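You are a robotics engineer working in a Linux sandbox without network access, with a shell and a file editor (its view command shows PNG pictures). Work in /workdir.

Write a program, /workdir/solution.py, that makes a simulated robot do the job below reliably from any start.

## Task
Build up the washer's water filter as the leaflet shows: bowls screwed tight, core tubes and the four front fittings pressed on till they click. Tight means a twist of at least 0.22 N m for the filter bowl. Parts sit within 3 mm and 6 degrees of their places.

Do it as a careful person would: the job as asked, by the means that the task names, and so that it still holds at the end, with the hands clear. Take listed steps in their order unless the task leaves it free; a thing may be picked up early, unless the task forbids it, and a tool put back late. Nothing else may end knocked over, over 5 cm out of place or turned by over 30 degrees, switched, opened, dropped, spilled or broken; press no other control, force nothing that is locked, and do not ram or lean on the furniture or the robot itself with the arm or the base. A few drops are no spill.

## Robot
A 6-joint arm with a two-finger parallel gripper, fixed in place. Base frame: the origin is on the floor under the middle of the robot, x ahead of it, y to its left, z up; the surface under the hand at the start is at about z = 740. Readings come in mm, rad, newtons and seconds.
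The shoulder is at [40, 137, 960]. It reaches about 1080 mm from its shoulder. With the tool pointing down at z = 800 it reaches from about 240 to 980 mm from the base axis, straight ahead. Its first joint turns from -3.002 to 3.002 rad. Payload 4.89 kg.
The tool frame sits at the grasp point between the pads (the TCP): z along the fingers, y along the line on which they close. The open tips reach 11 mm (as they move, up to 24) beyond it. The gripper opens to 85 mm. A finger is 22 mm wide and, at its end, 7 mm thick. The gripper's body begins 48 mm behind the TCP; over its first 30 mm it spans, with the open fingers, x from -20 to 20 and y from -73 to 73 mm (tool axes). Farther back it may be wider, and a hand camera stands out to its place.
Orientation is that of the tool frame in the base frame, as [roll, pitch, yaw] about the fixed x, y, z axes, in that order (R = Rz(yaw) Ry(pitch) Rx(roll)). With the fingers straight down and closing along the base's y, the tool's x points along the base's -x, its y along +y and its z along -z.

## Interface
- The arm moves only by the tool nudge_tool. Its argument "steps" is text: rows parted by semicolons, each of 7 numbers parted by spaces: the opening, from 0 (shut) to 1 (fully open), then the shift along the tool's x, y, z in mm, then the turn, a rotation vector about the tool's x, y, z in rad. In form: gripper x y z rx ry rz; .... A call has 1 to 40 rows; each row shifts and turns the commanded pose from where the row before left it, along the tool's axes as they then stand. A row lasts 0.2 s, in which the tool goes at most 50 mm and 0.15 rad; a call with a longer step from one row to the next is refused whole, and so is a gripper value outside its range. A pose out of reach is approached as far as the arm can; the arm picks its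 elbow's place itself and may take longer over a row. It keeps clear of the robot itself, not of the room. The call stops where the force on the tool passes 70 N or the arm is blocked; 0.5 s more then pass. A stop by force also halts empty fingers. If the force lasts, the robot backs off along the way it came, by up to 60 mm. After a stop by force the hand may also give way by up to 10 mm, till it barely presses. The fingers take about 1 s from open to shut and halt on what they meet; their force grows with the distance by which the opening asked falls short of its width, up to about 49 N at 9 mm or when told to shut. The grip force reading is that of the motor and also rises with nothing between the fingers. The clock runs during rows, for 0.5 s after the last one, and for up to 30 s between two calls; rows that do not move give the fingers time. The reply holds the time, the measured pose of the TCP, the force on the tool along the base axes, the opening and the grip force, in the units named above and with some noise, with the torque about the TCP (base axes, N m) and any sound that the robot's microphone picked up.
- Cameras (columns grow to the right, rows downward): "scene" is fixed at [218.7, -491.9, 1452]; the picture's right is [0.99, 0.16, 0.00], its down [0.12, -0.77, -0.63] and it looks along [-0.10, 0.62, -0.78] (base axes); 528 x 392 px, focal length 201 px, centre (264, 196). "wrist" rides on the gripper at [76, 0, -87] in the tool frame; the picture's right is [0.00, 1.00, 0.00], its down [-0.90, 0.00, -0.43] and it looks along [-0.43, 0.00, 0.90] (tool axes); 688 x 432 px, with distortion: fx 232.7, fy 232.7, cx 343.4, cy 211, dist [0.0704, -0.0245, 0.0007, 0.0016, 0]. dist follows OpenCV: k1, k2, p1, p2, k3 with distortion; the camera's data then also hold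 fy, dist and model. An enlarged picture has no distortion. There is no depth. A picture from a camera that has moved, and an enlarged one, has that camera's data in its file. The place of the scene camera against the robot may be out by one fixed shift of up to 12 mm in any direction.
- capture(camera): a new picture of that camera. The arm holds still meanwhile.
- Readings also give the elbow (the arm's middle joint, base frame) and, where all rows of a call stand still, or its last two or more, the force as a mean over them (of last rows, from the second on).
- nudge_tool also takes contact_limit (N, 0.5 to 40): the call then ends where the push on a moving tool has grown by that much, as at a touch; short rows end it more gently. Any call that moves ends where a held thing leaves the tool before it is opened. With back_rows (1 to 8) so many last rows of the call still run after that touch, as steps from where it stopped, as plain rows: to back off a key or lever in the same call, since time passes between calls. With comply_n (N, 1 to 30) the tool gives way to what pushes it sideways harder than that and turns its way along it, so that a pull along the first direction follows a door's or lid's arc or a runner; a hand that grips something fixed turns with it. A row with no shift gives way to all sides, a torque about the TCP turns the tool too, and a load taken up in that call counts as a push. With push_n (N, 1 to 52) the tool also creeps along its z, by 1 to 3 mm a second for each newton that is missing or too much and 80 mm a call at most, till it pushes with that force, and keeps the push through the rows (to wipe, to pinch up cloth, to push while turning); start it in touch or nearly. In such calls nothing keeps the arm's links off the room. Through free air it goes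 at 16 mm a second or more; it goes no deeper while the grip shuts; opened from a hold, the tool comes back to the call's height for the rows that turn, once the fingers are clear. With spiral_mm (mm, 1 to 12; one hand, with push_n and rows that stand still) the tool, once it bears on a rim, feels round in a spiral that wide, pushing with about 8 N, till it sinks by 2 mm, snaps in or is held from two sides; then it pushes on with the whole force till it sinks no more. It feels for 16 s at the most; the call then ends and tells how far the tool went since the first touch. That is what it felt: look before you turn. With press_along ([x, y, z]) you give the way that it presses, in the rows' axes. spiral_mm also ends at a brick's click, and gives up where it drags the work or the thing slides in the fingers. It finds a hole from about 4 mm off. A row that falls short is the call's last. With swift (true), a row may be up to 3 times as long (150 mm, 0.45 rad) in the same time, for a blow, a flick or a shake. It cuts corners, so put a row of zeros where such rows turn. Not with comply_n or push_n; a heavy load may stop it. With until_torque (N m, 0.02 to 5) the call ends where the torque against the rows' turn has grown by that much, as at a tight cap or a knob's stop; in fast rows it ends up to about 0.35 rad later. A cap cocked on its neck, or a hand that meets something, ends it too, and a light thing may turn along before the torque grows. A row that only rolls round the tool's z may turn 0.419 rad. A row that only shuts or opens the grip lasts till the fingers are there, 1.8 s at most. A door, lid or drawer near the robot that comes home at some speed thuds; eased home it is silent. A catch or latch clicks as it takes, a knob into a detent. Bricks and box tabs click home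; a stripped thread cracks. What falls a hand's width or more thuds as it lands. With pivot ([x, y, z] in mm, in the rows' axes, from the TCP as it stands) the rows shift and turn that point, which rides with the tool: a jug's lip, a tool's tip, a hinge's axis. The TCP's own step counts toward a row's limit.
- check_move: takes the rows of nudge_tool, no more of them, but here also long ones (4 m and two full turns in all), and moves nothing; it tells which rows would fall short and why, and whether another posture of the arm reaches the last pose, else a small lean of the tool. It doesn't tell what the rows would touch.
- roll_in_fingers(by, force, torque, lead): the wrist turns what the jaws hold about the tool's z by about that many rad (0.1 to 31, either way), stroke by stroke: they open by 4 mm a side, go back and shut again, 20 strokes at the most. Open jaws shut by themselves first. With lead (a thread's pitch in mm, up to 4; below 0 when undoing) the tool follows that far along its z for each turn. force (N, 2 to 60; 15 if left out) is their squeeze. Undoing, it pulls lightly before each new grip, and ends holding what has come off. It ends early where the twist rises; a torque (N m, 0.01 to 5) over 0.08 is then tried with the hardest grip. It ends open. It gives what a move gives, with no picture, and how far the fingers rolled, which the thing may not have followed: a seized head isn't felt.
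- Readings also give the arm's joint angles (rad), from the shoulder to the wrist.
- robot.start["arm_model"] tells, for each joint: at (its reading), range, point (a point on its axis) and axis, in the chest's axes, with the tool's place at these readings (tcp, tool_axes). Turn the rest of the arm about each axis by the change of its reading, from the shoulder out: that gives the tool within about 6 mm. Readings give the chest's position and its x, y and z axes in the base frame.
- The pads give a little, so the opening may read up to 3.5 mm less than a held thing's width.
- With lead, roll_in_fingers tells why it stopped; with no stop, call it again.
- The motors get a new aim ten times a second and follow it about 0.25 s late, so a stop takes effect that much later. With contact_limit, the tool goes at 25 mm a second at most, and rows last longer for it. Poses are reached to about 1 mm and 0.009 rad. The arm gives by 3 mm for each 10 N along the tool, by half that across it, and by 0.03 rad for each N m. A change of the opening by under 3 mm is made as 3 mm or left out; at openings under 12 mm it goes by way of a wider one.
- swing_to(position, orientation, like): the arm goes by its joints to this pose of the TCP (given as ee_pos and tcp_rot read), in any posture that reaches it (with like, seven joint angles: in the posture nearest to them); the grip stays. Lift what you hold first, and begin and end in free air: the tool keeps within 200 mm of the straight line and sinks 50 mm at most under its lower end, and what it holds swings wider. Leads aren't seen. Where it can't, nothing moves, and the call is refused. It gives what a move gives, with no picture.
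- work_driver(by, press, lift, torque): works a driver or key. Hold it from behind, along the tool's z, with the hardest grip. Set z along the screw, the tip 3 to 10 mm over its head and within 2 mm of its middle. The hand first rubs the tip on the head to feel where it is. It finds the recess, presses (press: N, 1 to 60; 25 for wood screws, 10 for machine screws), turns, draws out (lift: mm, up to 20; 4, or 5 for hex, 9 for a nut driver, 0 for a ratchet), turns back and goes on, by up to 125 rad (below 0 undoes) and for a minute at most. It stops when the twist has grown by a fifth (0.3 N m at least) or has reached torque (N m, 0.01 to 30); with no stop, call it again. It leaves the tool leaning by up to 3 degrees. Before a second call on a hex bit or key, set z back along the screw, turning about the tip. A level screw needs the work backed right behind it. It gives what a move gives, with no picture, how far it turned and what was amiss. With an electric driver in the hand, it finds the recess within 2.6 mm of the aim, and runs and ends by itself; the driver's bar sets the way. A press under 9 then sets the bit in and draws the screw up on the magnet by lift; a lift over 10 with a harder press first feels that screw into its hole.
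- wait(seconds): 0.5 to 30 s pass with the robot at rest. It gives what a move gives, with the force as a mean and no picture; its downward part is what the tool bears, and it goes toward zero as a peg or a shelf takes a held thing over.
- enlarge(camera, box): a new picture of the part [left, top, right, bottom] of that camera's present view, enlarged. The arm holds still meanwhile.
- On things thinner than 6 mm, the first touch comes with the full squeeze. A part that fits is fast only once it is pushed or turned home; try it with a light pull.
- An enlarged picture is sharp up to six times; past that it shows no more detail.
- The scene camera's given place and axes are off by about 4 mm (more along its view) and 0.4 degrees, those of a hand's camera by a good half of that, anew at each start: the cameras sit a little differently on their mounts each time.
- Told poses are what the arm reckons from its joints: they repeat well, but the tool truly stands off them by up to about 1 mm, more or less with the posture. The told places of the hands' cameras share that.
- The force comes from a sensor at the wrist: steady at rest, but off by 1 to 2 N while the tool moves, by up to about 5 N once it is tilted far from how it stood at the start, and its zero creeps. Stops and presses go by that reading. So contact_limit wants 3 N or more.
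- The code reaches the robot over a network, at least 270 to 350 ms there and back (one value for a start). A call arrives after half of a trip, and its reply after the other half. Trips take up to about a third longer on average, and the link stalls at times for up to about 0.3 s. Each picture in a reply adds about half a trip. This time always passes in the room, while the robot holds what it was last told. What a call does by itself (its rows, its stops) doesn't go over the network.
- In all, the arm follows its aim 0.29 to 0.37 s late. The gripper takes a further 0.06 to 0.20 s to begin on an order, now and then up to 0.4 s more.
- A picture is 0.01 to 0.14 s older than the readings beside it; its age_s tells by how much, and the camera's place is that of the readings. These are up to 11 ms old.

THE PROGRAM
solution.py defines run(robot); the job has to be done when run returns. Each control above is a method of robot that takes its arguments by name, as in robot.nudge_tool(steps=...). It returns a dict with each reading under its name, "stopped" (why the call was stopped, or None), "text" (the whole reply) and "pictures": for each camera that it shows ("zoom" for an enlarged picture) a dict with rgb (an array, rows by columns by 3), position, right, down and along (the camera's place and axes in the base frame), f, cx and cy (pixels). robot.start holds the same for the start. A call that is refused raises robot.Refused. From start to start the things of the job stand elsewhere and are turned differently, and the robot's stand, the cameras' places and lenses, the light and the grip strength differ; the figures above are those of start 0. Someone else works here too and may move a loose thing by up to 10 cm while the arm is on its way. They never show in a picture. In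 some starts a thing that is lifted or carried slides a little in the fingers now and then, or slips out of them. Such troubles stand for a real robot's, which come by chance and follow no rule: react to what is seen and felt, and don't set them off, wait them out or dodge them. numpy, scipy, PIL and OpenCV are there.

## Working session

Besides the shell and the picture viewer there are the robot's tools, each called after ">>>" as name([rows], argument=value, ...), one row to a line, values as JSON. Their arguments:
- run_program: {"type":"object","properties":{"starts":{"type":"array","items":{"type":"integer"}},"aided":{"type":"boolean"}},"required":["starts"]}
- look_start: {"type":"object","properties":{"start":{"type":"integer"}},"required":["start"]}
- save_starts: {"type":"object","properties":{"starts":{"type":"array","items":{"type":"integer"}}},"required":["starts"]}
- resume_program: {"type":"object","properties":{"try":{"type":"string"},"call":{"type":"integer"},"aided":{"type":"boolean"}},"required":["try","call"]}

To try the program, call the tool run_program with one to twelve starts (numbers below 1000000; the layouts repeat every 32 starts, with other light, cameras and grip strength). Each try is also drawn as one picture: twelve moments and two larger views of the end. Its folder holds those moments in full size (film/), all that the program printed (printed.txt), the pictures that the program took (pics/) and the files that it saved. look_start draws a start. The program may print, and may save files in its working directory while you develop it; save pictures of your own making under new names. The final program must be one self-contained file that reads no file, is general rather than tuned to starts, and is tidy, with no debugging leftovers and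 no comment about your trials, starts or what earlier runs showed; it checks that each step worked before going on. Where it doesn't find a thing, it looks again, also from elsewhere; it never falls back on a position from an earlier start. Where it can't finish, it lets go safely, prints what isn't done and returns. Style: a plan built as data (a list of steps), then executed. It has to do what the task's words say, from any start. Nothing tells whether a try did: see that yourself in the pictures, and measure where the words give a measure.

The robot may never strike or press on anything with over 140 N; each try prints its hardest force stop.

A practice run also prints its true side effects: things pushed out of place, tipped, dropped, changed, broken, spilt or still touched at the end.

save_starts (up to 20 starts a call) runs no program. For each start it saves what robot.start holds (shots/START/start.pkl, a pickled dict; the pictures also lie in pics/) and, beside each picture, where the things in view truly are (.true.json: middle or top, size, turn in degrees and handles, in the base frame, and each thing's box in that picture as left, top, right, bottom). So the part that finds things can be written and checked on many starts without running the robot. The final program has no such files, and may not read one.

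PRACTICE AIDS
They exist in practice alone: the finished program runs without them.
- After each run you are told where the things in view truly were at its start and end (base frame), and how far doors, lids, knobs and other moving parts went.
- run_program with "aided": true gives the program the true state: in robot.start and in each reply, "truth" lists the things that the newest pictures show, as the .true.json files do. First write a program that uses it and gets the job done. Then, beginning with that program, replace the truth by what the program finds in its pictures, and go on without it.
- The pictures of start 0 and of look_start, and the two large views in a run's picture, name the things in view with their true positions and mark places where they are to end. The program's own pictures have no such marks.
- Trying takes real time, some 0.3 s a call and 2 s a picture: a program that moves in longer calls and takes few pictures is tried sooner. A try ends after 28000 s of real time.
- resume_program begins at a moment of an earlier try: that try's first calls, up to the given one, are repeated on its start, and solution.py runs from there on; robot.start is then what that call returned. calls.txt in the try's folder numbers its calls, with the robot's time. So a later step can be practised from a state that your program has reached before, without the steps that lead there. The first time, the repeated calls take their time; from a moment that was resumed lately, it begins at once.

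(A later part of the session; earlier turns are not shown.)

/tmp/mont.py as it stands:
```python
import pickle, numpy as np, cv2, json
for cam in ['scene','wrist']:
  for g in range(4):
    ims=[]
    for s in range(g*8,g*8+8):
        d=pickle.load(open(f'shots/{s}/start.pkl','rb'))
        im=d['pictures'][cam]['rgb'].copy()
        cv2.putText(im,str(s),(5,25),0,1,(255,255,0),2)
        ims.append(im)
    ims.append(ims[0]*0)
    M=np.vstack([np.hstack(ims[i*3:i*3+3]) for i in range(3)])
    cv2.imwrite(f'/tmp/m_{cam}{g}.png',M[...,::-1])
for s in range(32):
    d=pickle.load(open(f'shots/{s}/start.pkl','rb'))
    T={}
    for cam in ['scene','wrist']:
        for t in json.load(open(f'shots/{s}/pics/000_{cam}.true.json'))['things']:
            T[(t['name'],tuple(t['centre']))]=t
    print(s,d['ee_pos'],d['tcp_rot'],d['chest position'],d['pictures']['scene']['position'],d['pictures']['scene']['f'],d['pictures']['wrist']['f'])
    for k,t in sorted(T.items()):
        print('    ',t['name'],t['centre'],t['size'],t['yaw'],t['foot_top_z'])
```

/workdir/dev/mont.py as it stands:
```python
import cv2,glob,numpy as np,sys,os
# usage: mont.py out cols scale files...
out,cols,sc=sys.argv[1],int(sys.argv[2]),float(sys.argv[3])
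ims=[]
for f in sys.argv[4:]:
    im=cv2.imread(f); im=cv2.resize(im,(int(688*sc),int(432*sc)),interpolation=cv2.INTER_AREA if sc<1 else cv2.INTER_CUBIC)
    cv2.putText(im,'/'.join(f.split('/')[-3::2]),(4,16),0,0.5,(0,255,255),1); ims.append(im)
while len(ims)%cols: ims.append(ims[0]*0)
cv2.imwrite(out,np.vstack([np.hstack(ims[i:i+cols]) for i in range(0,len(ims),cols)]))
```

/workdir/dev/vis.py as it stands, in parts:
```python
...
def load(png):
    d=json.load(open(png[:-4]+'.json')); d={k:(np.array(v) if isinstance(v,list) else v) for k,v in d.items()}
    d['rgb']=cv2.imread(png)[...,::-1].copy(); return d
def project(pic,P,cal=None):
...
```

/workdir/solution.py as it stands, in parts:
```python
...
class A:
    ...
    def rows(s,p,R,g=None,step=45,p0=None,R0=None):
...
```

View /tmp/b.png

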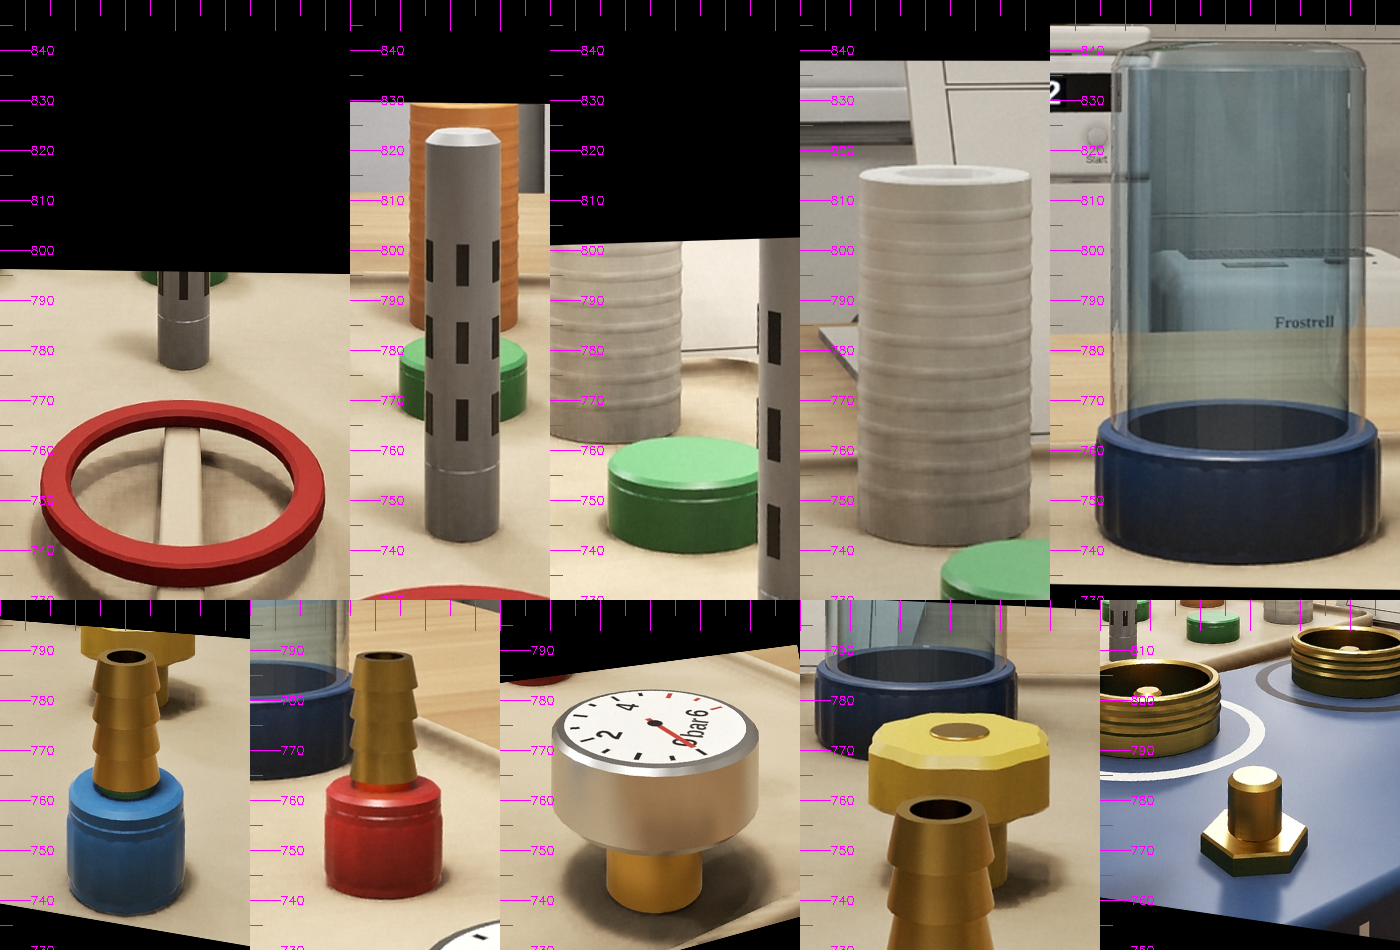

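```bash
cd /workdir; cat > dev/base2.py <<'E'
import numpy as np, cv2, pickle
from scipy.spatial.transform import Rotation as Rot
def Rof(r): return Rot.from_euler('xyz', r['tcp_rot']).as_matrix()
def down(yaw,tilt=0): return Rot.from_euler('z', yaw).as_matrix() @ np.diag([-1.,1,-1])@Rot.from_euler('y',-tilt).as_matrix()
def tip(w): return 11+np.sqrt(57.15**2-(w/2-5)**2)*.94-43.1*.94
class A:
    def __init__(s, robot):
        s.r=robot; s.last=robot.start; s.g=s.last['opening']/85; s.g=min(1,s.g); s.sync()
    def sync(s): s.cp=s.p; s.cR=s.R
    @property
    def p(s): return np.array(s.last['ee_pos'],float)
    @property
    def R(s): return Rof(s.last)
    def log(s,tag):
        r=s.last
        extra=[l for l in r['text'].split('\n') if l.split(':')[0] not in ('t','ee_pos','tcp_rot','ft_force','wrist_torque','opening','grasp_force','joint angles','elbow','chest position','chest axes',"joints allow a turn about the tool's z of")]
        print(f"{r['t']:.0f} {tag} p{r['ee_pos']} e{(s.p-s.cp).round(1)} r{(Rot.from_matrix(s.R@s.cR.T).as_rotvec()*1e3).round()} F{r['ft_force']} T{r['wrist_torque']} o{r['opening']} g{r['grasp_force']}",r['stopped'] or '',extra or '')
    def nudge(s,rows,tag='',**k):
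        s.last=s.r.nudge_tool(steps='; '.join(' '.join(f'{x:.4f}' for x in r) for r in rows),**k)
        s.g=rows[-1][0]; s.log(tag)
        if s.last['stopped'] or k.get('push_n'): s.sync()
        return s.last
    def go(s,*way,R=None,w=None,step=45,tag='go',**k):
        g=s.g if w is None else w/85; rows=[]
        for q in way:
            p,R1=q if isinstance(q,tuple) else (q,s.cR if R is None else R)
            p=np.array(p,float); rv=Rot.from_matrix(s.cR.T@R1).as_rotvec(); d=p-s.cp
            n=int(max(1,np.ceil(np.linalg.norm(d)/step),np.ceil(np.linalg.norm(rv)/0.14)))
            for i in range(n):
                Ri=s.cR@Rot.from_rotvec(rv*i/n).as_matrix(); rows.append([g,*(Ri.T@d/n),*(rv/n)])
            s.cp,s.cR=p,R1
        while rows:
            r=s.nudge(rows[:40],tag,**k); rows=rows[40:]
            if r['stopped']: break
        return r
    def z(s,z,**k): return s.go([s.cp[0],s.cp[1],z],**k)
    def grip(s,w): return s.nudge([[w/85,0,0,0,0,0,0]],f'grip{w}')
    def over(s,xy,z,R,safe=930,w=None,**k):
        return s.go([s.cp[0],s.cp[1],max(safe,s.cp[2])],([xy[0],xy[1],safe],R),[xy[0],xy[1],z],R=R,w=w,**k) if False else s.go(([s.cp[0],s.cp[1],max(safe,s.cp[2])],s.cR),([xy[0],xy[1],safe],R),([xy[0],xy[1],z],R),w=w,**k)
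    def push(s,n,rows=5,**k): return s.nudge([[s.g,0,0,0,0,0,0]]*rows,f'push{n}',push_n=n,**k)
    def snap(s,box=(213,130,473,293),near=None):
        r=s.r.enlarge(camera='wrist',box=list(box))
        for t in r.get('truth',[]):
            if near is not None and np.linalg.norm(np.array(t['centre'][:2])-near[:2])<45: print('   ',t['name'],t['centre'],t['tilt'],t['size'],t['foot_top_z'])
        return r
def H(x,y):
    a=np.radians(33.29); return np.array([626.41+np.cos(a)*x-np.sin(a)*y,261.28+np.sin(a)*x+np.cos(a)*y])
E
cat dev/base2.py > solution.py; cat >> solution.py <<'E'
def run(robot):
    a=A(robot); R=down(np.pi/4)
    # tip calibration on the table
    for w in [85,56,34,15]:
        a.over([430,200],780,R,safe=790 if w<85 else 900,w=w); a.z(745,step=2,contact_limit=4,tag=f'touch{w} {tip(w):.1f}')
    N=H(-85,28)
    a.over([459.4,360.7],752+tip(56),R,w=66); a.snap()
    for w in [58,55,52]: a.grip(w); a.snap(near=a.p)
    a.z(830); a.snap(near=a.p)
    a.over(N,790+tip(56),R,safe=860); a.snap(near=a.p)
    a.z(771+tip(56),step=2,contact_limit=4); a.snap(near=a.p)
    a.grip(66); a.z(850); a.snap(near=N)
E
```

```text
(no output)
```

>>> run_program(starts=[0], aided=true)

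```text
start 0: the program ran to its end; ended at 44 s after 25 calls; force stops 0; side effects: none; picture: runs/009_start0/film.png
truly, at the start (base frame, mm): filter head middle [626.0, 263.0, 763.0], turned 34.0 degrees; seal ring middle [339.0, 481.0, 755.0], turned -45.0 degrees; sediment cartridge middle [615.0, 516.0, 780.0], turned -45.0 degrees; cartridge cap middle [442.0, 583.0, 752.0], turned -45.0 degrees; seal ring middle [399.0, 421.0, 755.0], turned -45.0 degrees; carbon cartridge middle [495.0, 636.0, 780.0], turned -45.0 degrees; cartridge cap middle [502.0, 523.0, 752.0], turned -45.0 degrees; seal ring middle [459.0, 361.0, 755.0], turned -45.0 degrees; resin cartridge middle [555.0, 576.0, 780.0], turned -45.0 degrees; cartridge cap middle [562.0, 463.0, 752.0], turned -45.0 degrees; core tube middle [392.0, 534.0, 784.0], turned -45.0 degrees; filter bowl middle [916.0, 194.0, 793.0], turned -45.0 degrees; core tube middle [452.0, 474.0, 784.0], turned -45.0 degrees; filter bowl middle [976.0, 134.0, 793.0], turned -45.0 degrees; core tube middle [513.0, 414.0, 784.0], turned -45.0 degrees; filter bowl middle [1036.0, 74.0, 793.0], turned -45.0 degrees
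truly, at the end (base frame, mm): filter head middle [626.0, 263.0, 763.0], turned 34.0 degrees; seal ring middle [339.0, 481.0, 755.0], turned -45.0 degrees; cartridge cap middle [442.0, 583.0, 752.0], turned -45.0 degrees; seal ring middle [399.0, 421.0, 755.0], turned -45.0 degrees; carbon cartridge middle [495.0, 636.0, 780.0], turned -45.0 degrees; seal ring middle [459.0, 360.0, 755.0], turned -45.0 degrees; resin cartridge middle [555.0, 576.0, 780.0], turned -45.0 degrees; core tube middle [392.0, 534.0, 784.0], turned -45.0 degrees; filter bowl middle [916.0, 194.0, 793.0], turned -45.0 degrees; core tube middle [452.0, 474.0, 784.0], turned -45.0 degrees; filter bowl middle [976.0, 134.0, 793.0], turned -45.0 degrees; core tube middle [513.0, 414.0, 784.0], turned -45.0 degrees; filter bowl middle [1036.0, 74.0, 793.0], turned -45.0 degrees; inlet hose tail middle [785.0, 42.0, 767.0], turned -45.0 degrees; outlet hose tail middle [951.0, 10.0, 767.0], turned -45.0 degrees; pressure gauge middle [838.0, -50.0, 761.0], turned -2.0 degrees
] r[ 7.  1. -2.] F[0.0, 0.1, -0.6] T[0.01, 0.0, 0.02] o34.3 g0.1  
17 touch34 23.0 p[430.1, 200.4, 763.1] e[ 0.1  0.4 18.1] r[ 7.  1. -2.] F[0.0, -0.1, 0.1] T[0.03, -0.01, 0.02] o34.3 g0.0 stopped in row 11: the force on the tool changed by as much as was asked; the commanded pose now lies on the row's line, as far along as the tool got ["stopped in row 11: the force on the tool changed by as much as was asked; the commanded pose now lies on the row's line, as far along as the tool got"]
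19 go p[429.5, 200.5, 779.8] e[-0.5  0.5 -0.2] r[-3.  0.  7.] F[0.5, -0.2, -0.1] T[0.05, 0.04, 0.01] o15.2 g0.0  
22 touch15 24.2 p[430.0, 200.7, 763.8] e[ 0.   0.7 18.8] r[-3.  0.  7.] F[0.0, 0.0, 1.3] T[-0.02, 0.07, 0.02] o15.2 g0.2 stopped in row 11: the force on the tool changed by as much as was asked; the commanded pose now lies on the row's line, as far along as the tool got ["stopped in row 11: the force on the tool changed by as much as was asked; the commanded pose now lies on the row's line, as far along as the tool got"]
25 go p[459.2, 359.6, 772.1] e[-0.2 -1.1  0.4] r[-4. -1. -2.] F[-0.3, 0.6, 0.0] T[-0.08, -0.07, 0.02] o66.3 g0.1  
27 grip58 p[459.3, 359.8, 771.2] e[-0.1 -0.9 -0.5] r[-4. -1. -2.] F[-0.4, 0.3, 0.2] T[-0.03, -0.08, 0.02] o58.5 g0.0  ['mean force: [-0.36, 0.12, 0.12]']
    seal ring [459.0, 361.0, 755.0] 0 [56.0, 56.0, 4.0] [753.0, 757.0]
30 grip55 p[459.3, 359.8, 771.2] e[-0.1 -0.9 -0.5] r[-4. -1. -2.] F[-0.3, 0.1, 0.1] T[0.0, -0.06, 0.01] o55.8 g0.7  ['mean force: [-0.35, 0.13, 0.1]']
    seal ring [460.0, 360.0, 755.0] 0 [56.0, 56.0, 4.0] [753.0, 757.0]
32 grip52 p[459.3, 359.8, 771.3] e[-0.1 -0.9 -0.4] r[-4. -1. -2.] F[-0.2, 0.2, 0.2] T[-0.01, -0.04, 0.02] o52.3 g0.6  ['mean force: [-0.36, 0.11, 0.25]']
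    seal ring [460.0, 360.0, 755.0] 0 [56.0, 56.0, 4.0] [753.0, 757.0]
34 go p[459.2, 359.8, 829.9] e[-0.2 -0.9 -0.1] r[-3. -3. -2.] F[0.2, 0.1, -0.8] T[-0.02, 0.02, 0.02] o51.5 g0.1  
    seal ring [459.0, 360.0, 755.0] 0 [56.0, 56.0, 4.0] [753.0, 757.0]
36 go p[539.8, 236.8, 809.2] e[-0.2 -1.2 -0.5] r[-0. -0.  0.] F[0.2, -0.2, -0.5] T[0.03, 0.01, 0.02] o51.5 g0.2  
40 go p[539.8, 236.9, 790.6] e[-0.2 -1.1 -0.1] r[-0. -0.  0.] F[0.4, 0.3, -0.3] T[-0.03, 0.07, 0.02] o51.5 g0.0  
42 grip66 p[539.8, 236.9, 790.6] e[-0.2 -1.1 -0.1] r[-0. -0.  0.] F[0.4, 0.3, -0.3] T[-0.02, 0.08, 0.02] o66.7 g0.0  ['mean force: [0.49, 0.29, -0.31]']
44 go p[539.4, 236.7, 850.3] e[-0.6 -1.3  0.3] r[ 0. -3.  0.] F[0.0, 0.3, -0.6] T[-0.02, -0.01, 0.01] o66.7 g0.1
```

```bash
cd /workdir; D=$(ls -d runs/*|tail -1); cat $D/printed.txt; python3 dev/mont.py /tmp/a.png 3 .75 $D/pics/*zoom.png
```

```text
3 go p[429.8, 199.5, 779.9] e[-0.2 -0.5 -0.1] r[-3.  3.  0.] F[0.1, 0.3, -0.3] T[-0.05, 0.02, 0.0] o85.0 g0.1  
7 touch85 11.0 p[430.1, 199.7, 750.5] e[ 0.1 -0.3  5.5] r[-3.  0. -2.] F[-0.3, 0.3, 0.7] T[-0.06, -0.05, 0.03] o85.0 g0.3 stopped in row 18: the force on the tool changed by as much as was asked; the commanded pose now lies on the row's line, as far along as the tool got ["stopped in row 18: the force on the tool changed by as much as was asked; the commanded pose now lies on the row's line, as far along as the tool got"]
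9 go p[429.8, 199.5, 780.5] e[-0.2 -0.5  0.5] r[-3.  0. -2.] F[-0.2, 0.0, 0.1] T[0.0, -0.04, 0.03] o56.6 g0.0  
12 touch56 19.7 p[430.0, 199.6, 759.4] e[ 0.  -0.4 14.4] r[-3.  0. -2.] F[-0.1, 0.6, 0.4] T[-0.05, -0.01, 0.01] o56.6 g0.0 stopped in row 13: the force on the tool changed by as much as was asked; the commanded pose now lies on the row's line, as far along as the tool got ["stopped in row 13: the force on the tool changed by as much as was asked; the commanded pose now lies on the row's line, as far along as the tool got"]
14 go p[429.6, 200.4, 779.7] e[-0.4  0.4 -0.3] r[ 7.  1. -2.] F[0.0, 0.1, -0.6] T[0.01, 0.0, 0.02] o34.3 g0.1  
17 touch34 23.0 p[430.1, 200.4, 763.1] e[ 0.1  0.4 18.1] r[ 7.  1. -2.] F[0.0, -0.1, 0.1] T[0.03, -0.01, 0.02] o34.3 g0.0 stopped in row 11: the force on the tool changed by as much as was asked; the commanded pose now lies on the row's line, as far along as the tool got ["stopped in row 11: the force on the tool changed by as much as was asked; the commanded pose now lies on the row's line, as far along as the tool got"]
19 go p[429.5, 200.5, 779.8] e[-0.5  0.5 -0.2] r[-3.  0.  7.] F[0.5, -0.2, -0.1] T[0.05, 0.04, 0.01] o15.2 g0.0  
22 touch15 24.2 p[430.0, 200.7, 763.8] e[ 0.   0.7 18.8] r[-3.  0.  7.] F[0.0, 0.0, 1.3] T[-0.02, 0.07, 0.02] o15.2 g0.2 stopped in row 11: the force on the tool changed by as much as was asked; the commanded pose now lies on the row's line, as far along as the tool got ["stopped in row 11: the force on the tool changed by as much as was asked; the commanded pose now lies on the row's line, as far along as the tool got"]
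25 go p[459.2, 359.6, 772.1] e[-0.2 -1.1  0.4] r[-4. -1. -2.] F[-0.3, 0.6, 0.0] T[-0.08, -0.07, 0.02] o66.3 g0.1  
27 grip58 p[459.3, 359.8, 771.2] e[-0.1 -0.9 -0.5] r[-4. -1. -2.] F[-0.4, 0.3, 0.2] T[-0.03, -0.08, 0.02] o58.5 g0.0  ['mean force: [-0.36, 0.12, 0.12]']
    seal ring [459.0, 361.0, 755.0] 0 [56.0, 56.0, 4.0] [753.0, 757.0]
30 grip55 p[459.3, 359.8, 771.2] e[-0.1 -0.9 -0.5] r[-4. -1. -2.] F[-0.3, 0.1, 0.1] T[0.0, -0.06, 0.01] o55.8 g0.7  ['mean force: [-0.35, 0.13, 0.1]']
    seal ring [460.0, 360.0, 755.0] 0 [56.0, 56.0, 4.0] [753.0, 757.0]
32 grip52 p[459.3, 359.8, 771.3] e[-0.1 -0.9 -0.4] r[-4. -1. -2.] F[-0.2, 0.2, 0.2] T[-0.01, -0.04, 0.02] o52.3 g0.6  ['mean force: [-0.36, 0.11, 0.25]']
    seal ring [460.0, 360.0, 755.0] 0 [56.0, 56.0, 4.0] [753.0, 757.0]
34 go p[459.2, 359.8, 829.9] e[-0.2 -0.9 -0.1] r[-3. -3. -2.] F[0.2, 0.1, -0.8] T[-0.02, 0.02, 0.02] o51.5 g0.1  
    seal ring [459.0, 360.0, 755.0] 0 [56.0, 56.0, 4.0] [753.0, 757.0]
36 go p[539.8, 236.8, 809.2] e[-0.2 -1.2 -0.5] r[-0. -0.  0.] F[0.2, -0.2, -0.5] T[0.03, 0.01, 0.02] o51.5 g0.2  
40 go p[539.8, 236.9, 790.6] e[-0.2 -1.1 -0.1] r[-0. -0.  0.] F[0.4, 0.3, -0.3] T[-0.03, 0.07, 0.02] o51.5 g0.0  
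42 grip66 p[539.8, 236.9, 790.6] e[-0.2 -1.1 -0.1] r[-0. -0.  0.] F[0.4, 0.3, -0.3] T[-0.02, 0.08, 0.02] o66.7 g0.0  ['mean force: [0.49, 0.29, -0.31]']
44 go p[539.4, 236.7, 850.3] e[-0.6 -1.3  0.3] r[ 0. -3.  0.] F[0.0, 0.3, -0.6] T[-0.02, -0.01, 0.01] o66.7 g0.1  
```

View /tmp/a.png

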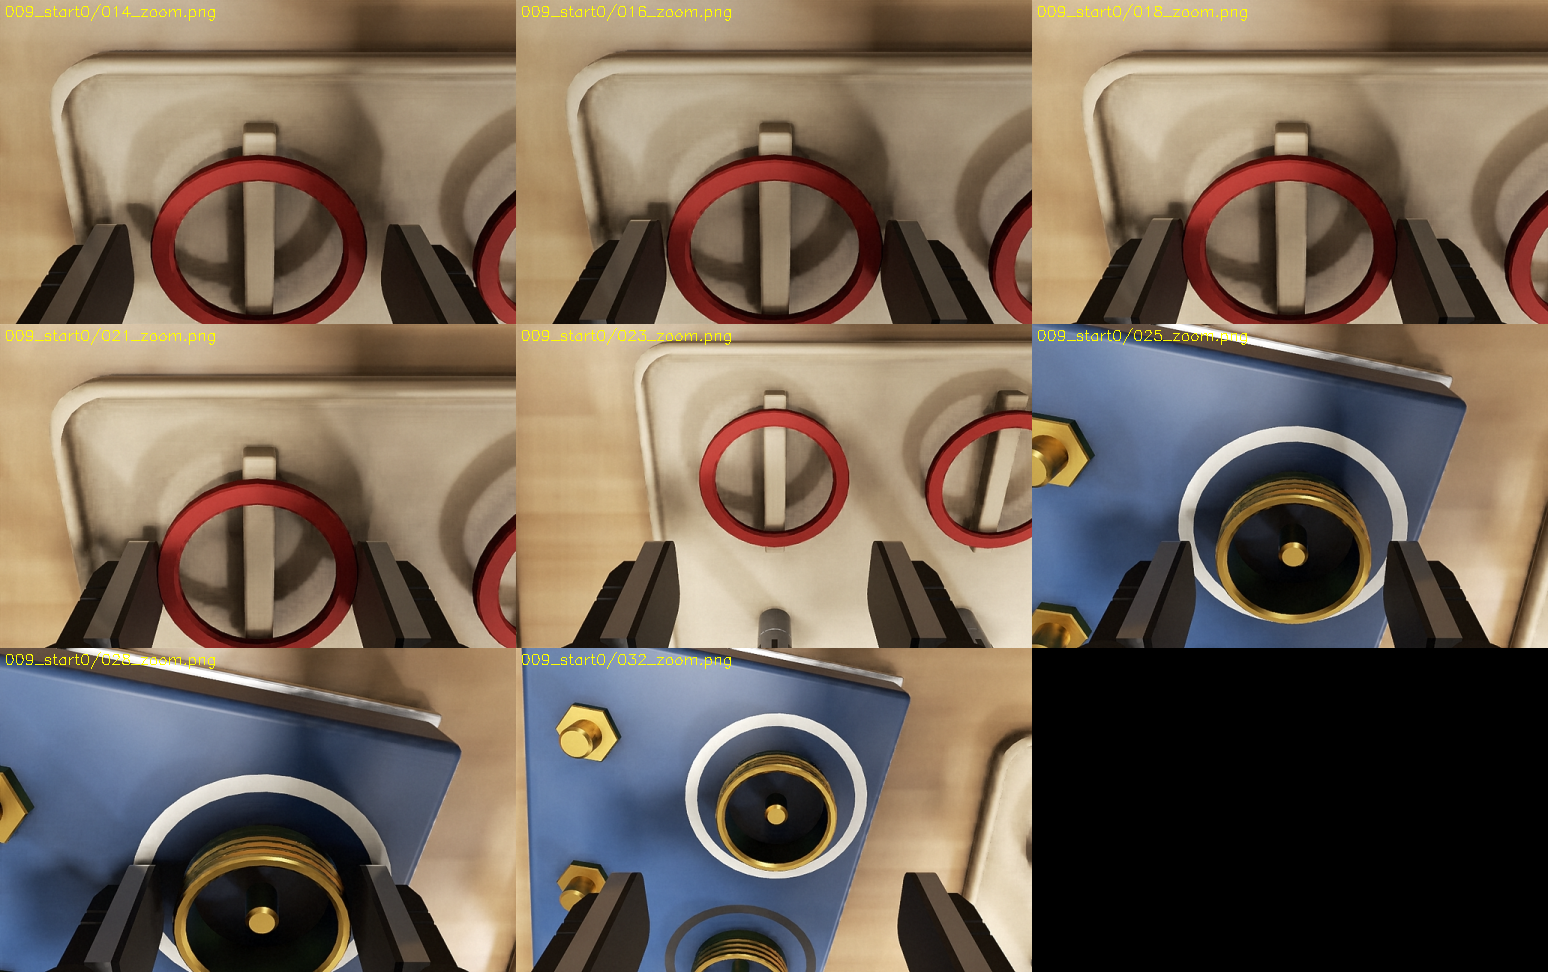

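```bash
cd /workdir; cat > /tmp/o.py <<'E'
import sys; sys.path.insert(0,'dev')
from vis import *
par=pickle.load(open('/tmp/par0.pkl','rb')); cal=np.array([par[f'c{k}'] for k in range(6)])*[1,1,1,1e-3,1e-3,1e-3]
out=[]
for n,w in [('014',66.3),('021',52.3)]:
    pic=load(f'runs/009_start0/pics/{n}_zoom.png'); im=cv2.resize(np.clip((pic['rgb']/255.)**.6*255,0,255).astype(np.uint8),None,fx=2,fy=2,interpolation=cv2.INTER_CUBIC)
    def poly(P,c): cv2.polylines(im,[((project(pic,P,cal)*2+.5)*16).astype(np.int32)],True,c,1,cv2.LINE_AA,4)
    th=np.linspace(0,6.283,60)
    for r,z in [(28,756),(23,757)]: poly(np.stack([459.4+r*np.cos(th),360.7+r*np.sin(th),z+0*th],1),(0,255,0))
    R=Rot.from_euler('z',np.pi/4).as_matrix()@np.diag([-1,1,-1.]); p=np.array([459.3,359.8,771.3 if w<60 else 772.1]); t=20.5 if w<60 else 17.3
    for s in (-1,1): poly(p+np.array([[11,s*w/2,t],[-11,s*w/2,t],[-11,s*w/2,t-37],[11,s*w/2,t-37]])@R.T,(255,255,0))
    out.append(im[200:])
cv2.imwrite('/tmp/a.png',np.vstack(out)[...,::-1])
E
python3 /tmp/o.py
```

```text
(no output)
```

View /tmp/a.png

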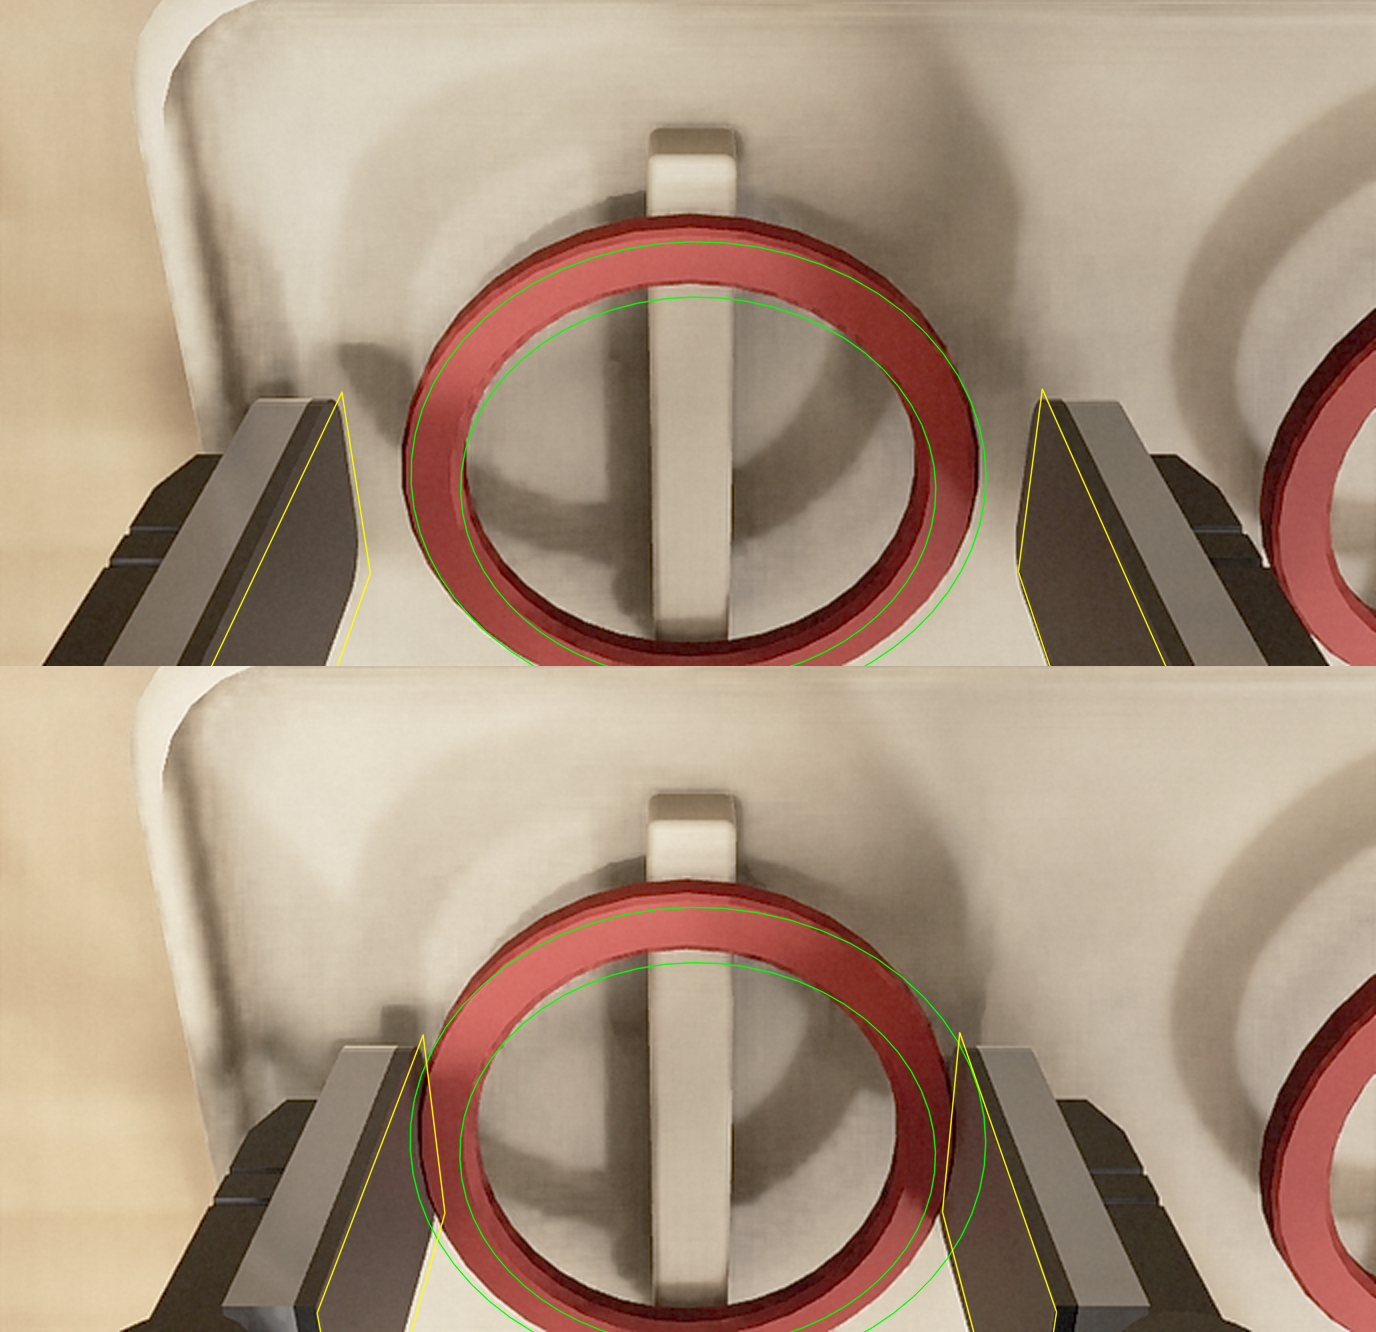

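```bash
cd /workdir; cat dev/base2.py > solution.py; cat >> solution.py <<'E'
def run(robot):
    a=A(robot); R=down(np.pi/4)
    B=(203,140,483,316)
    rings=[np.array([459.2,360.3]),np.array([399,420.5]),np.array([339,480.6])]
    N=H(-85,28)
    a.over(rings[0],748.5+tip(56),R,w=66)
    a.grip(53); a.z(a.cp[2]+12,step=2); a.snap(B,near=a.p)
    a.z(830,step=10); a.snap(B,near=a.p)
    a.over(N,790+tip(56),R,safe=840,step=20); a.snap(B,near=a.p)
    a.z(771+tip(56),step=2,contact_limit=4); a.snap(B,near=a.p)
    a.grip(66); a.z(850); a.snap(B,near=N)
    N=H(0,28)
    a.over(rings[1],751+tip(56),R,w=66,safe=860)
    a.grip(47); a.z(a.cp[2]+12,step=2); a.snap(B,near=a.p)
    a.z(830,step=10); a.snap(B,near=a.p)
    a.over(N,790+tip(56),R,safe=850,step=20); a.snap(B,near=a.p)
    a.z(771+tip(56),step=2,contact_limit=4); a.snap(B,near=a.p)
    a.grip(66); a.z(850); a.snap(B,near=N)
    N=H(85,28); off=R[:2,1]*24
    a.over(rings[2]+off,754+tip(8),R,w=18,safe=860); a.snap(B,near=a.p)
    a.grip(0); a.snap(B,near=a.p); a.z(a.cp[2]+12,step=2); a.snap(B,near=a.p)
    a.over(N+off,792+tip(8),R,safe=860,step=20); a.snap(B,near=a.p)
    a.z(783+tip(8),step=1,contact_limit=4); a.snap(B,near=a.p)
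    a.grip(18); a.z(850); a.snap(B,near=N)
E
```

```text
(no output)
```

>>> run_program(starts=[0], aided=true)

```text
start 0: the program ran to its end; ended at 65 s after 39 calls; force stops 0; side effects: none; picture: runs/010_start0/film.png
truly, at the start (base frame, mm): filter head middle [626.0, 263.0, 763.0], turned 34.0 degrees; seal ring middle [339.0, 481.0, 755.0], turned -45.0 degrees; sediment cartridge middle [615.0, 516.0, 780.0], turned -45.0 degrees; cartridge cap middle [442.0, 583.0, 752.0], turned -45.0 degrees; seal ring middle [399.0, 421.0, 755.0], turned -45.0 degrees; carbon cartridge middle [495.0, 636.0, 780.0], turned -45.0 degrees; cartridge cap middle [502.0, 523.0, 752.0], turned -45.0 degrees; seal ring middle [459.0, 361.0, 755.0], turned -45.0 degrees; resin cartridge middle [555.0, 576.0, 780.0], turned -45.0 degrees; cartridge cap middle [562.0, 463.0, 752.0], turned -45.0 degrees; core tube middle [392.0, 534.0, 784.0], turned -45.0 degrees; filter bowl middle [916.0, 194.0, 793.0], turned -45.0 degrees; core tube middle [452.0, 474.0, 784.0], turned -45.0 degrees; filter bowl middle [976.0, 134.0, 793.0], turned -45.0 degrees; core tube middle [513.0, 414.0, 784.0], turned -45.0 degrees; filter bowl middle [1036.0, 74.0, 793.0], turned -45.0 degrees
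truly, at the end (base frame, mm): filter head middle [626.0, 263.0, 763.0], turned 34.0 degrees; sediment cartridge middle [615.0, 516.0, 780.0], turned -45.0 degrees; cartridge cap middle [442.0, 583.0, 752.0], turned -45.0 degrees; seal ring middle [398.0, 421.0, 755.0], turned -45.0 degrees; carbon cartridge middle [495.0, 636.0, 780.0], turned -45.0 degrees; cartridge cap middle [502.0, 523.0, 752.0], turned -45.0 degrees; seal ring middle [460.0, 360.0, 755.0], turned -45.0 degrees; resin cartridge middle [555.0, 576.0, 780.0], turned -45.0 degrees; cartridge cap middle [562.0, 463.0, 752.0], turned -45.0 degrees; core tube middle [392.0, 534.0, 784.0], turned -45.0 degrees; filter bowl middle [916.0, 194.0, 793.0], turned -45.0 degrees; core tube middle [452.0, 474.0, 784.0], turned -45.0 degrees; filter bowl middle [976.0, 134.0, 793.0], turned -45.0 degrees; core tube middle [513.0, 414.0, 784.0], turned -45.0 degrees; filter bowl middle [1036.0, 74.0, 793.0], turned -45.0 degrees; inlet hose tail middle [785.0, 42.0, 767.0], turned -45.0 degrees
[-0.23, 0.22, 0.46]']
28 go p[398.8, 420.6, 782.4] e[-0.2  0.1 -0.3] r[-2.  1. -4.] F[-0.1, 0.0, -1.3] T[0.01, 0.0, -0.01] o47.2 g0.0  
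    seal ring [398.0, 421.0, 755.0] 0 [56.0, 56.0, 4.0] [753.0, 757.0]
31 go p[398.8, 420.3, 829.9] e[-0.2 -0.2 -0.1] r[-2.  1. -4.] F[-0.4, 0.2, -0.6] T[-0.04, -0.06, -0.01] o47.2 g0.0  
    seal ring [398.0, 421.0, 755.0] 0 [56.0, 56.0, 4.0] [753.0, 757.0]
36 go p[609.8, 284.1, 809.6] e[-1.2 -0.6 -0.1] r[-3.  2. -4.] F[0.2, 0.0, -0.6] T[0.0, 0.03, 0.02] o47.2 g0.1  
    filter head [626.0, 263.0, 763.0] 0 [274.0, 139.0, 46.0] [740.0, 786.0]
39 go p[609.9, 284.3, 791.0] e[-1.1 -0.4  0.3] r[-2.  1. -4.] F[-0.3, 0.0, 0.1] T[-0.01, -0.03, 0.03] o47.2 g0.0  
    filter head [626.0, 263.0, 763.0] 0 [274.0, 139.0, 46.0] [740.0, 786.0]
41 grip66 p[609.8, 284.3, 790.9] e[-1.2 -0.4  0.2] r[-2.  1. -4.] F[-0.1, 0.1, 0.0] T[-0.02, 0.0, 0.02] o66.3 g0.0  ['mean force: [-0.26, 0.09, 0.04]']
43 go p[609.7, 284.3, 850.1] e[-1.3 -0.4  0.1] r[-2.  1. -4.] F[0.1, 0.2, -0.7] T[-0.05, 0.0, 0.01] o66.3 g0.1  
    filter head [626.0, 263.0, 763.0] 0 [274.0, 139.0, 46.0] [740.0, 786.0]
46 go p[320.6, 498.1, 778.8] e[-1.4  0.5  0.6] r[-4.  2. -4.] F[0.0, 0.1, -0.4] T[-0.01, -0.02, 0.03] o18.3 g0.0  
    seal ring [339.0, 481.0, 755.0] 0 [56.0, 56.0, 4.0] [753.0, 757.0]
48 grip0 p[320.9, 497.9, 778.7] e[-1.1  0.3  0.5] r[-2.  1. -4.] F[-0.2, 0.3, -0.2] T[-0.03, -0.04, 0.03] o0.0 g34.3  ['mean force: [-0.07, 0.22, -0.24]']
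    seal ring [338.0, 482.0, 755.0] 5 [56.0, 56.0, 4.0] [751.0, 759.0]
51 go p[320.7, 497.7, 790.0] e[-1.3  0.1 -0.2] r[-2.  1. -4.] F[-0.1, -0.1, -1.1] T[0.02, -0.02, 0.02] o0.0 g35.0  
    seal ring [338.0, 482.0, 755.0] 0 [56.0, 56.0, 4.0] [753.0, 757.0]
58 go p[664.0, 348.4, 816.8] e[-1.1  0.1  0.6] r[-3.  2. -4.] F[0.2, 0.3, -0.4] T[-0.03, 0.04, 0.02] o0.0 g35.3  
62 go p[664.0, 348.3, 809.0] e[-1.1 -0.   1.8] r[-3.  2. -4.] F[0.3, 0.1, 0.5] T[0.01, -0.03, 0.02] o0.0 g35.1 stopped in row 9: the force on the tool changed by as much as was asked; the commanded pose now lies on the row's line, as far along as the tool got ["stopped in row 9: the force on the tool changed by as much as was asked; the commanded pose now lies on the row's line, as far along as the tool got"]
64 grip18 p[664.0, 348.3, 809.0] e[0. 0. 0.] r[0. 0. 0.] F[-0.1, 0.0, 0.0] T[0.03, -0.05, 0.03] o17.9 g0.2  ['mean force: [-0.05, -0.01, 0.21]']
65 go p[663.2, 348.1, 850.0] e[-0.8 -0.2  0. ] r[ 1. -1.  0.] F[0.3, 0.1, -0.6] T[-0.01, 0.05, 0.02] o17.9 g0.1
```

```bash
cd /workdir; D=$(ls -d runs/*|tail -1); cut -c1-170 $D/printed.txt; python3 dev/mont.py /tmp/a.png 4 .65 $D/pics/*zoom.png
```

```text
3 go p[459.1, 360.0, 767.7] e[-0.1 -0.3 -0.5] r[-3.  3. -2.] F[0.3, 0.4, -0.2] T[-0.03, 0.07, 0.03] o66.3 g0.1  
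5 grip53 p[459.2, 359.8, 767.7] e[ 0.  -0.5 -0.5] r[-2.  1. -4.] F[0.3, 0.5, -0.2] T[-0.06, 0.05, 0.03] o53.4 g0.6  ['mean force: [0.21, 0.36, -0.11]']
7 go p[459.2, 359.7, 779.9] e[ 0.  -0.6 -0.3] r[-2.  1. -4.] F[-0.2, -0.1, -1.0] T[0.02, -0.01, -0.02] o53.0 g0.0  
    seal ring [460.0, 360.0, 755.0] 0 [56.0, 56.0, 4.0] [753.0, 757.0]
10 go p[458.9, 360.0, 829.8] e[-0.3 -0.3 -0.2] r[-2.  1. -4.] F[-0.7, 0.7, -1.0] T[-0.14, -0.11, 0.0] o53.0 g0.1  
    seal ring [460.0, 360.0, 755.0] 0 [56.0, 56.0, 4.0] [753.0, 757.0]
14 go p[539.6, 237.7, 808.9] e[-0.4 -0.3 -0.8] r[-3.  2. -4.] F[-0.1, 0.1, 0.3] T[-0.03, -0.01, 0.02] o53.0 g0.2  
17 go p[539.6, 237.7, 790.5] e[-0.4 -0.3 -0.2] r[-3.  2. -4.] F[0.3, 0.0, 0.0] T[0.02, 0.05, 0.02] o53.0 g0.1  
19 grip66 p[539.7, 237.7, 790.6] e[-0.3 -0.3 -0.1] r[-3.  2. -4.] F[0.5, -0.1, -0.1] T[0.03, 0.07, 0.02] o66.3 g0.2  ['mean force: [0.44, -0.02, -0.14]']
21 go p[539.5, 237.8, 849.5] e[-0.5 -0.2 -0.5] r[-2.  1. -4.] F[0.4, 0.2, -0.8] T[0.01, 0.06, -0.02] o66.3 g0.1  
24 go p[398.2, 420.9, 770.3] e[-0.8  0.4 -0.4] r[-4.  2. -4.] F[0.2, 0.3, 0.0] T[-0.06, 0.02, 0.03] o66.3 g0.0  
26 grip47 p[398.2, 420.5, 770.2] e[-0.8  0.  -0.5] r[-2.  1. -4.] F[-0.3, 0.3, 0.1] T[-0.04, -0.04, 0.03] o48.0 g0.4  ['mean force: [-0.23, 0.22, 0.46]']
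28 go p[398.8, 420.6, 782.4] e[-0.2  0.1 -0.3] r[-2.  1. -4.] F[-0.1, 0.0, -1.3] T[0.01, 0.0, -0.01] o47.2 g0.0  
    seal ring [398.0, 421.0, 755.0] 0 [56.0, 56.0, 4.0] [753.0, 757.0]
31 go p[398.8, 420.3, 829.9] e[-0.2 -0.2 -0.1] r[-2.  1. -4.] F[-0.4, 0.2, -0.6] T[-0.04, -0.06, -0.01] o47.2 g0.0  
    seal ring [398.0, 421.0, 755.0] 0 [56.0, 56.0, 4.0] [753.0, 757.0]
36 go p[609.8, 284.1, 809.6] e[-1.2 -0.6 -0.1] r[-3.  2. -4.] F[0.2, 0.0, -0.6] T[0.0, 0.03, 0.02] o47.2 g0.1  
    filter head [626.0, 263.0, 763.0] 0 [274.0, 139.0, 46.0] [740.0, 786.0]
39 go p[609.9, 284.3, 791.0] e[-1.1 -0.4  0.3] r[-2.  1. -4.] F[-0.3, 0.0, 0.1] T[-0.01, -0.03, 0.03] o47.2 g0.0  
    filter head [626.0, 263.0, 763.0] 0 [274.0, 139.0, 46.0] [740.0, 786.0]
41 grip66 p[609.8, 284.3, 790.9] e[-1.2 -0.4  0.2] r[-2.  1. -4.] F[-0.1, 0.1, 0.0] T[-0.02, 0.0, 0.02] o66.3 g0.0  ['mean force: [-0.26, 0.09, 0.04]']
43 go p[609.7, 284.3, 850.1] e[-1.3 -0.4  0.1] r[-2.  1. -4.] F[0.1, 0.2, -0.7] T[-0.05, 0.0, 0.01] o66.3 g0.1  
    filter head [626.0, 263.0, 763.0] 0 [274.0, 139.0, 46.0] [740.0, 786.0]
46 go p[320.6, 498.1, 778.8] e[-1.4  0.5  0.6] r[-4.  2. -4.] F[0.0, 0.1, -0.4] T[-0.01, -0.02, 0.03] o18.3 g0.0  
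    seal ring [339.0, 481.0, 755.0] 0 [56.0, 56.0, 4.0] [753.0, 757.0]
48 grip0 p[320.9, 497.9, 778.7] e[-1.1  0.3  0.5] r[-2.  1. -4.] F[-0.2, 0.3, -0.2] T[-0.03, -0.04, 0.03] o0.0 g34.3  ['mean force: [-0.07, 0.22, -0.24]']
    seal ring [338.0, 482.0, 755.0] 5 [56.0, 56.0, 4.0] [751.0, 759.0]
51 go p[320.7, 497.7, 790.0] e[-1.3  0.1 -0.2] r[-2.  1. -4.] F[-0.1, -0.1, -1.1] T[0.02, -0.02, 0.02] o0.0 g35.0  
    seal ring [338.0, 482.0, 755.0] 0 [56.0, 56.0, 4.0] [753.0, 757.0]
58 go p[664.0, 348.4, 816.8] e[-1.1  0.1  0.6] r[-3.  2. -4.] F[0.2, 0.3, -0.4] T[-0.03, 0.04, 0.02] o0.0 g35.3  
62 go p[664.0, 348.3, 809.0] e[-1.1 -0.   1.8] r[-3.  2. -4.] F[0.3, 0.1, 0.5] T[0.01, -0.03, 0.02] o0.0 g35.1 stopped in row 9: the force on the tool changed by as much 
64 grip18 p[664.0, 348.3, 809.0] e[0. 0. 0.] r[0. 0. 0.] F[-0.1, 0.0, 0.0] T[0.03, -0.05, 0.03] o17.9 g0.2  ['mean force: [-0.05, -0.01, 0.21]']
65 go p[663.2, 348.1, 850.0] e[-0.8 -0.2  0. ] r[ 1. -1.  0.] F[0.3, 0.1, -0.6] T[-0.01, 0.05, 0.02] o17.9 g0.1  
```

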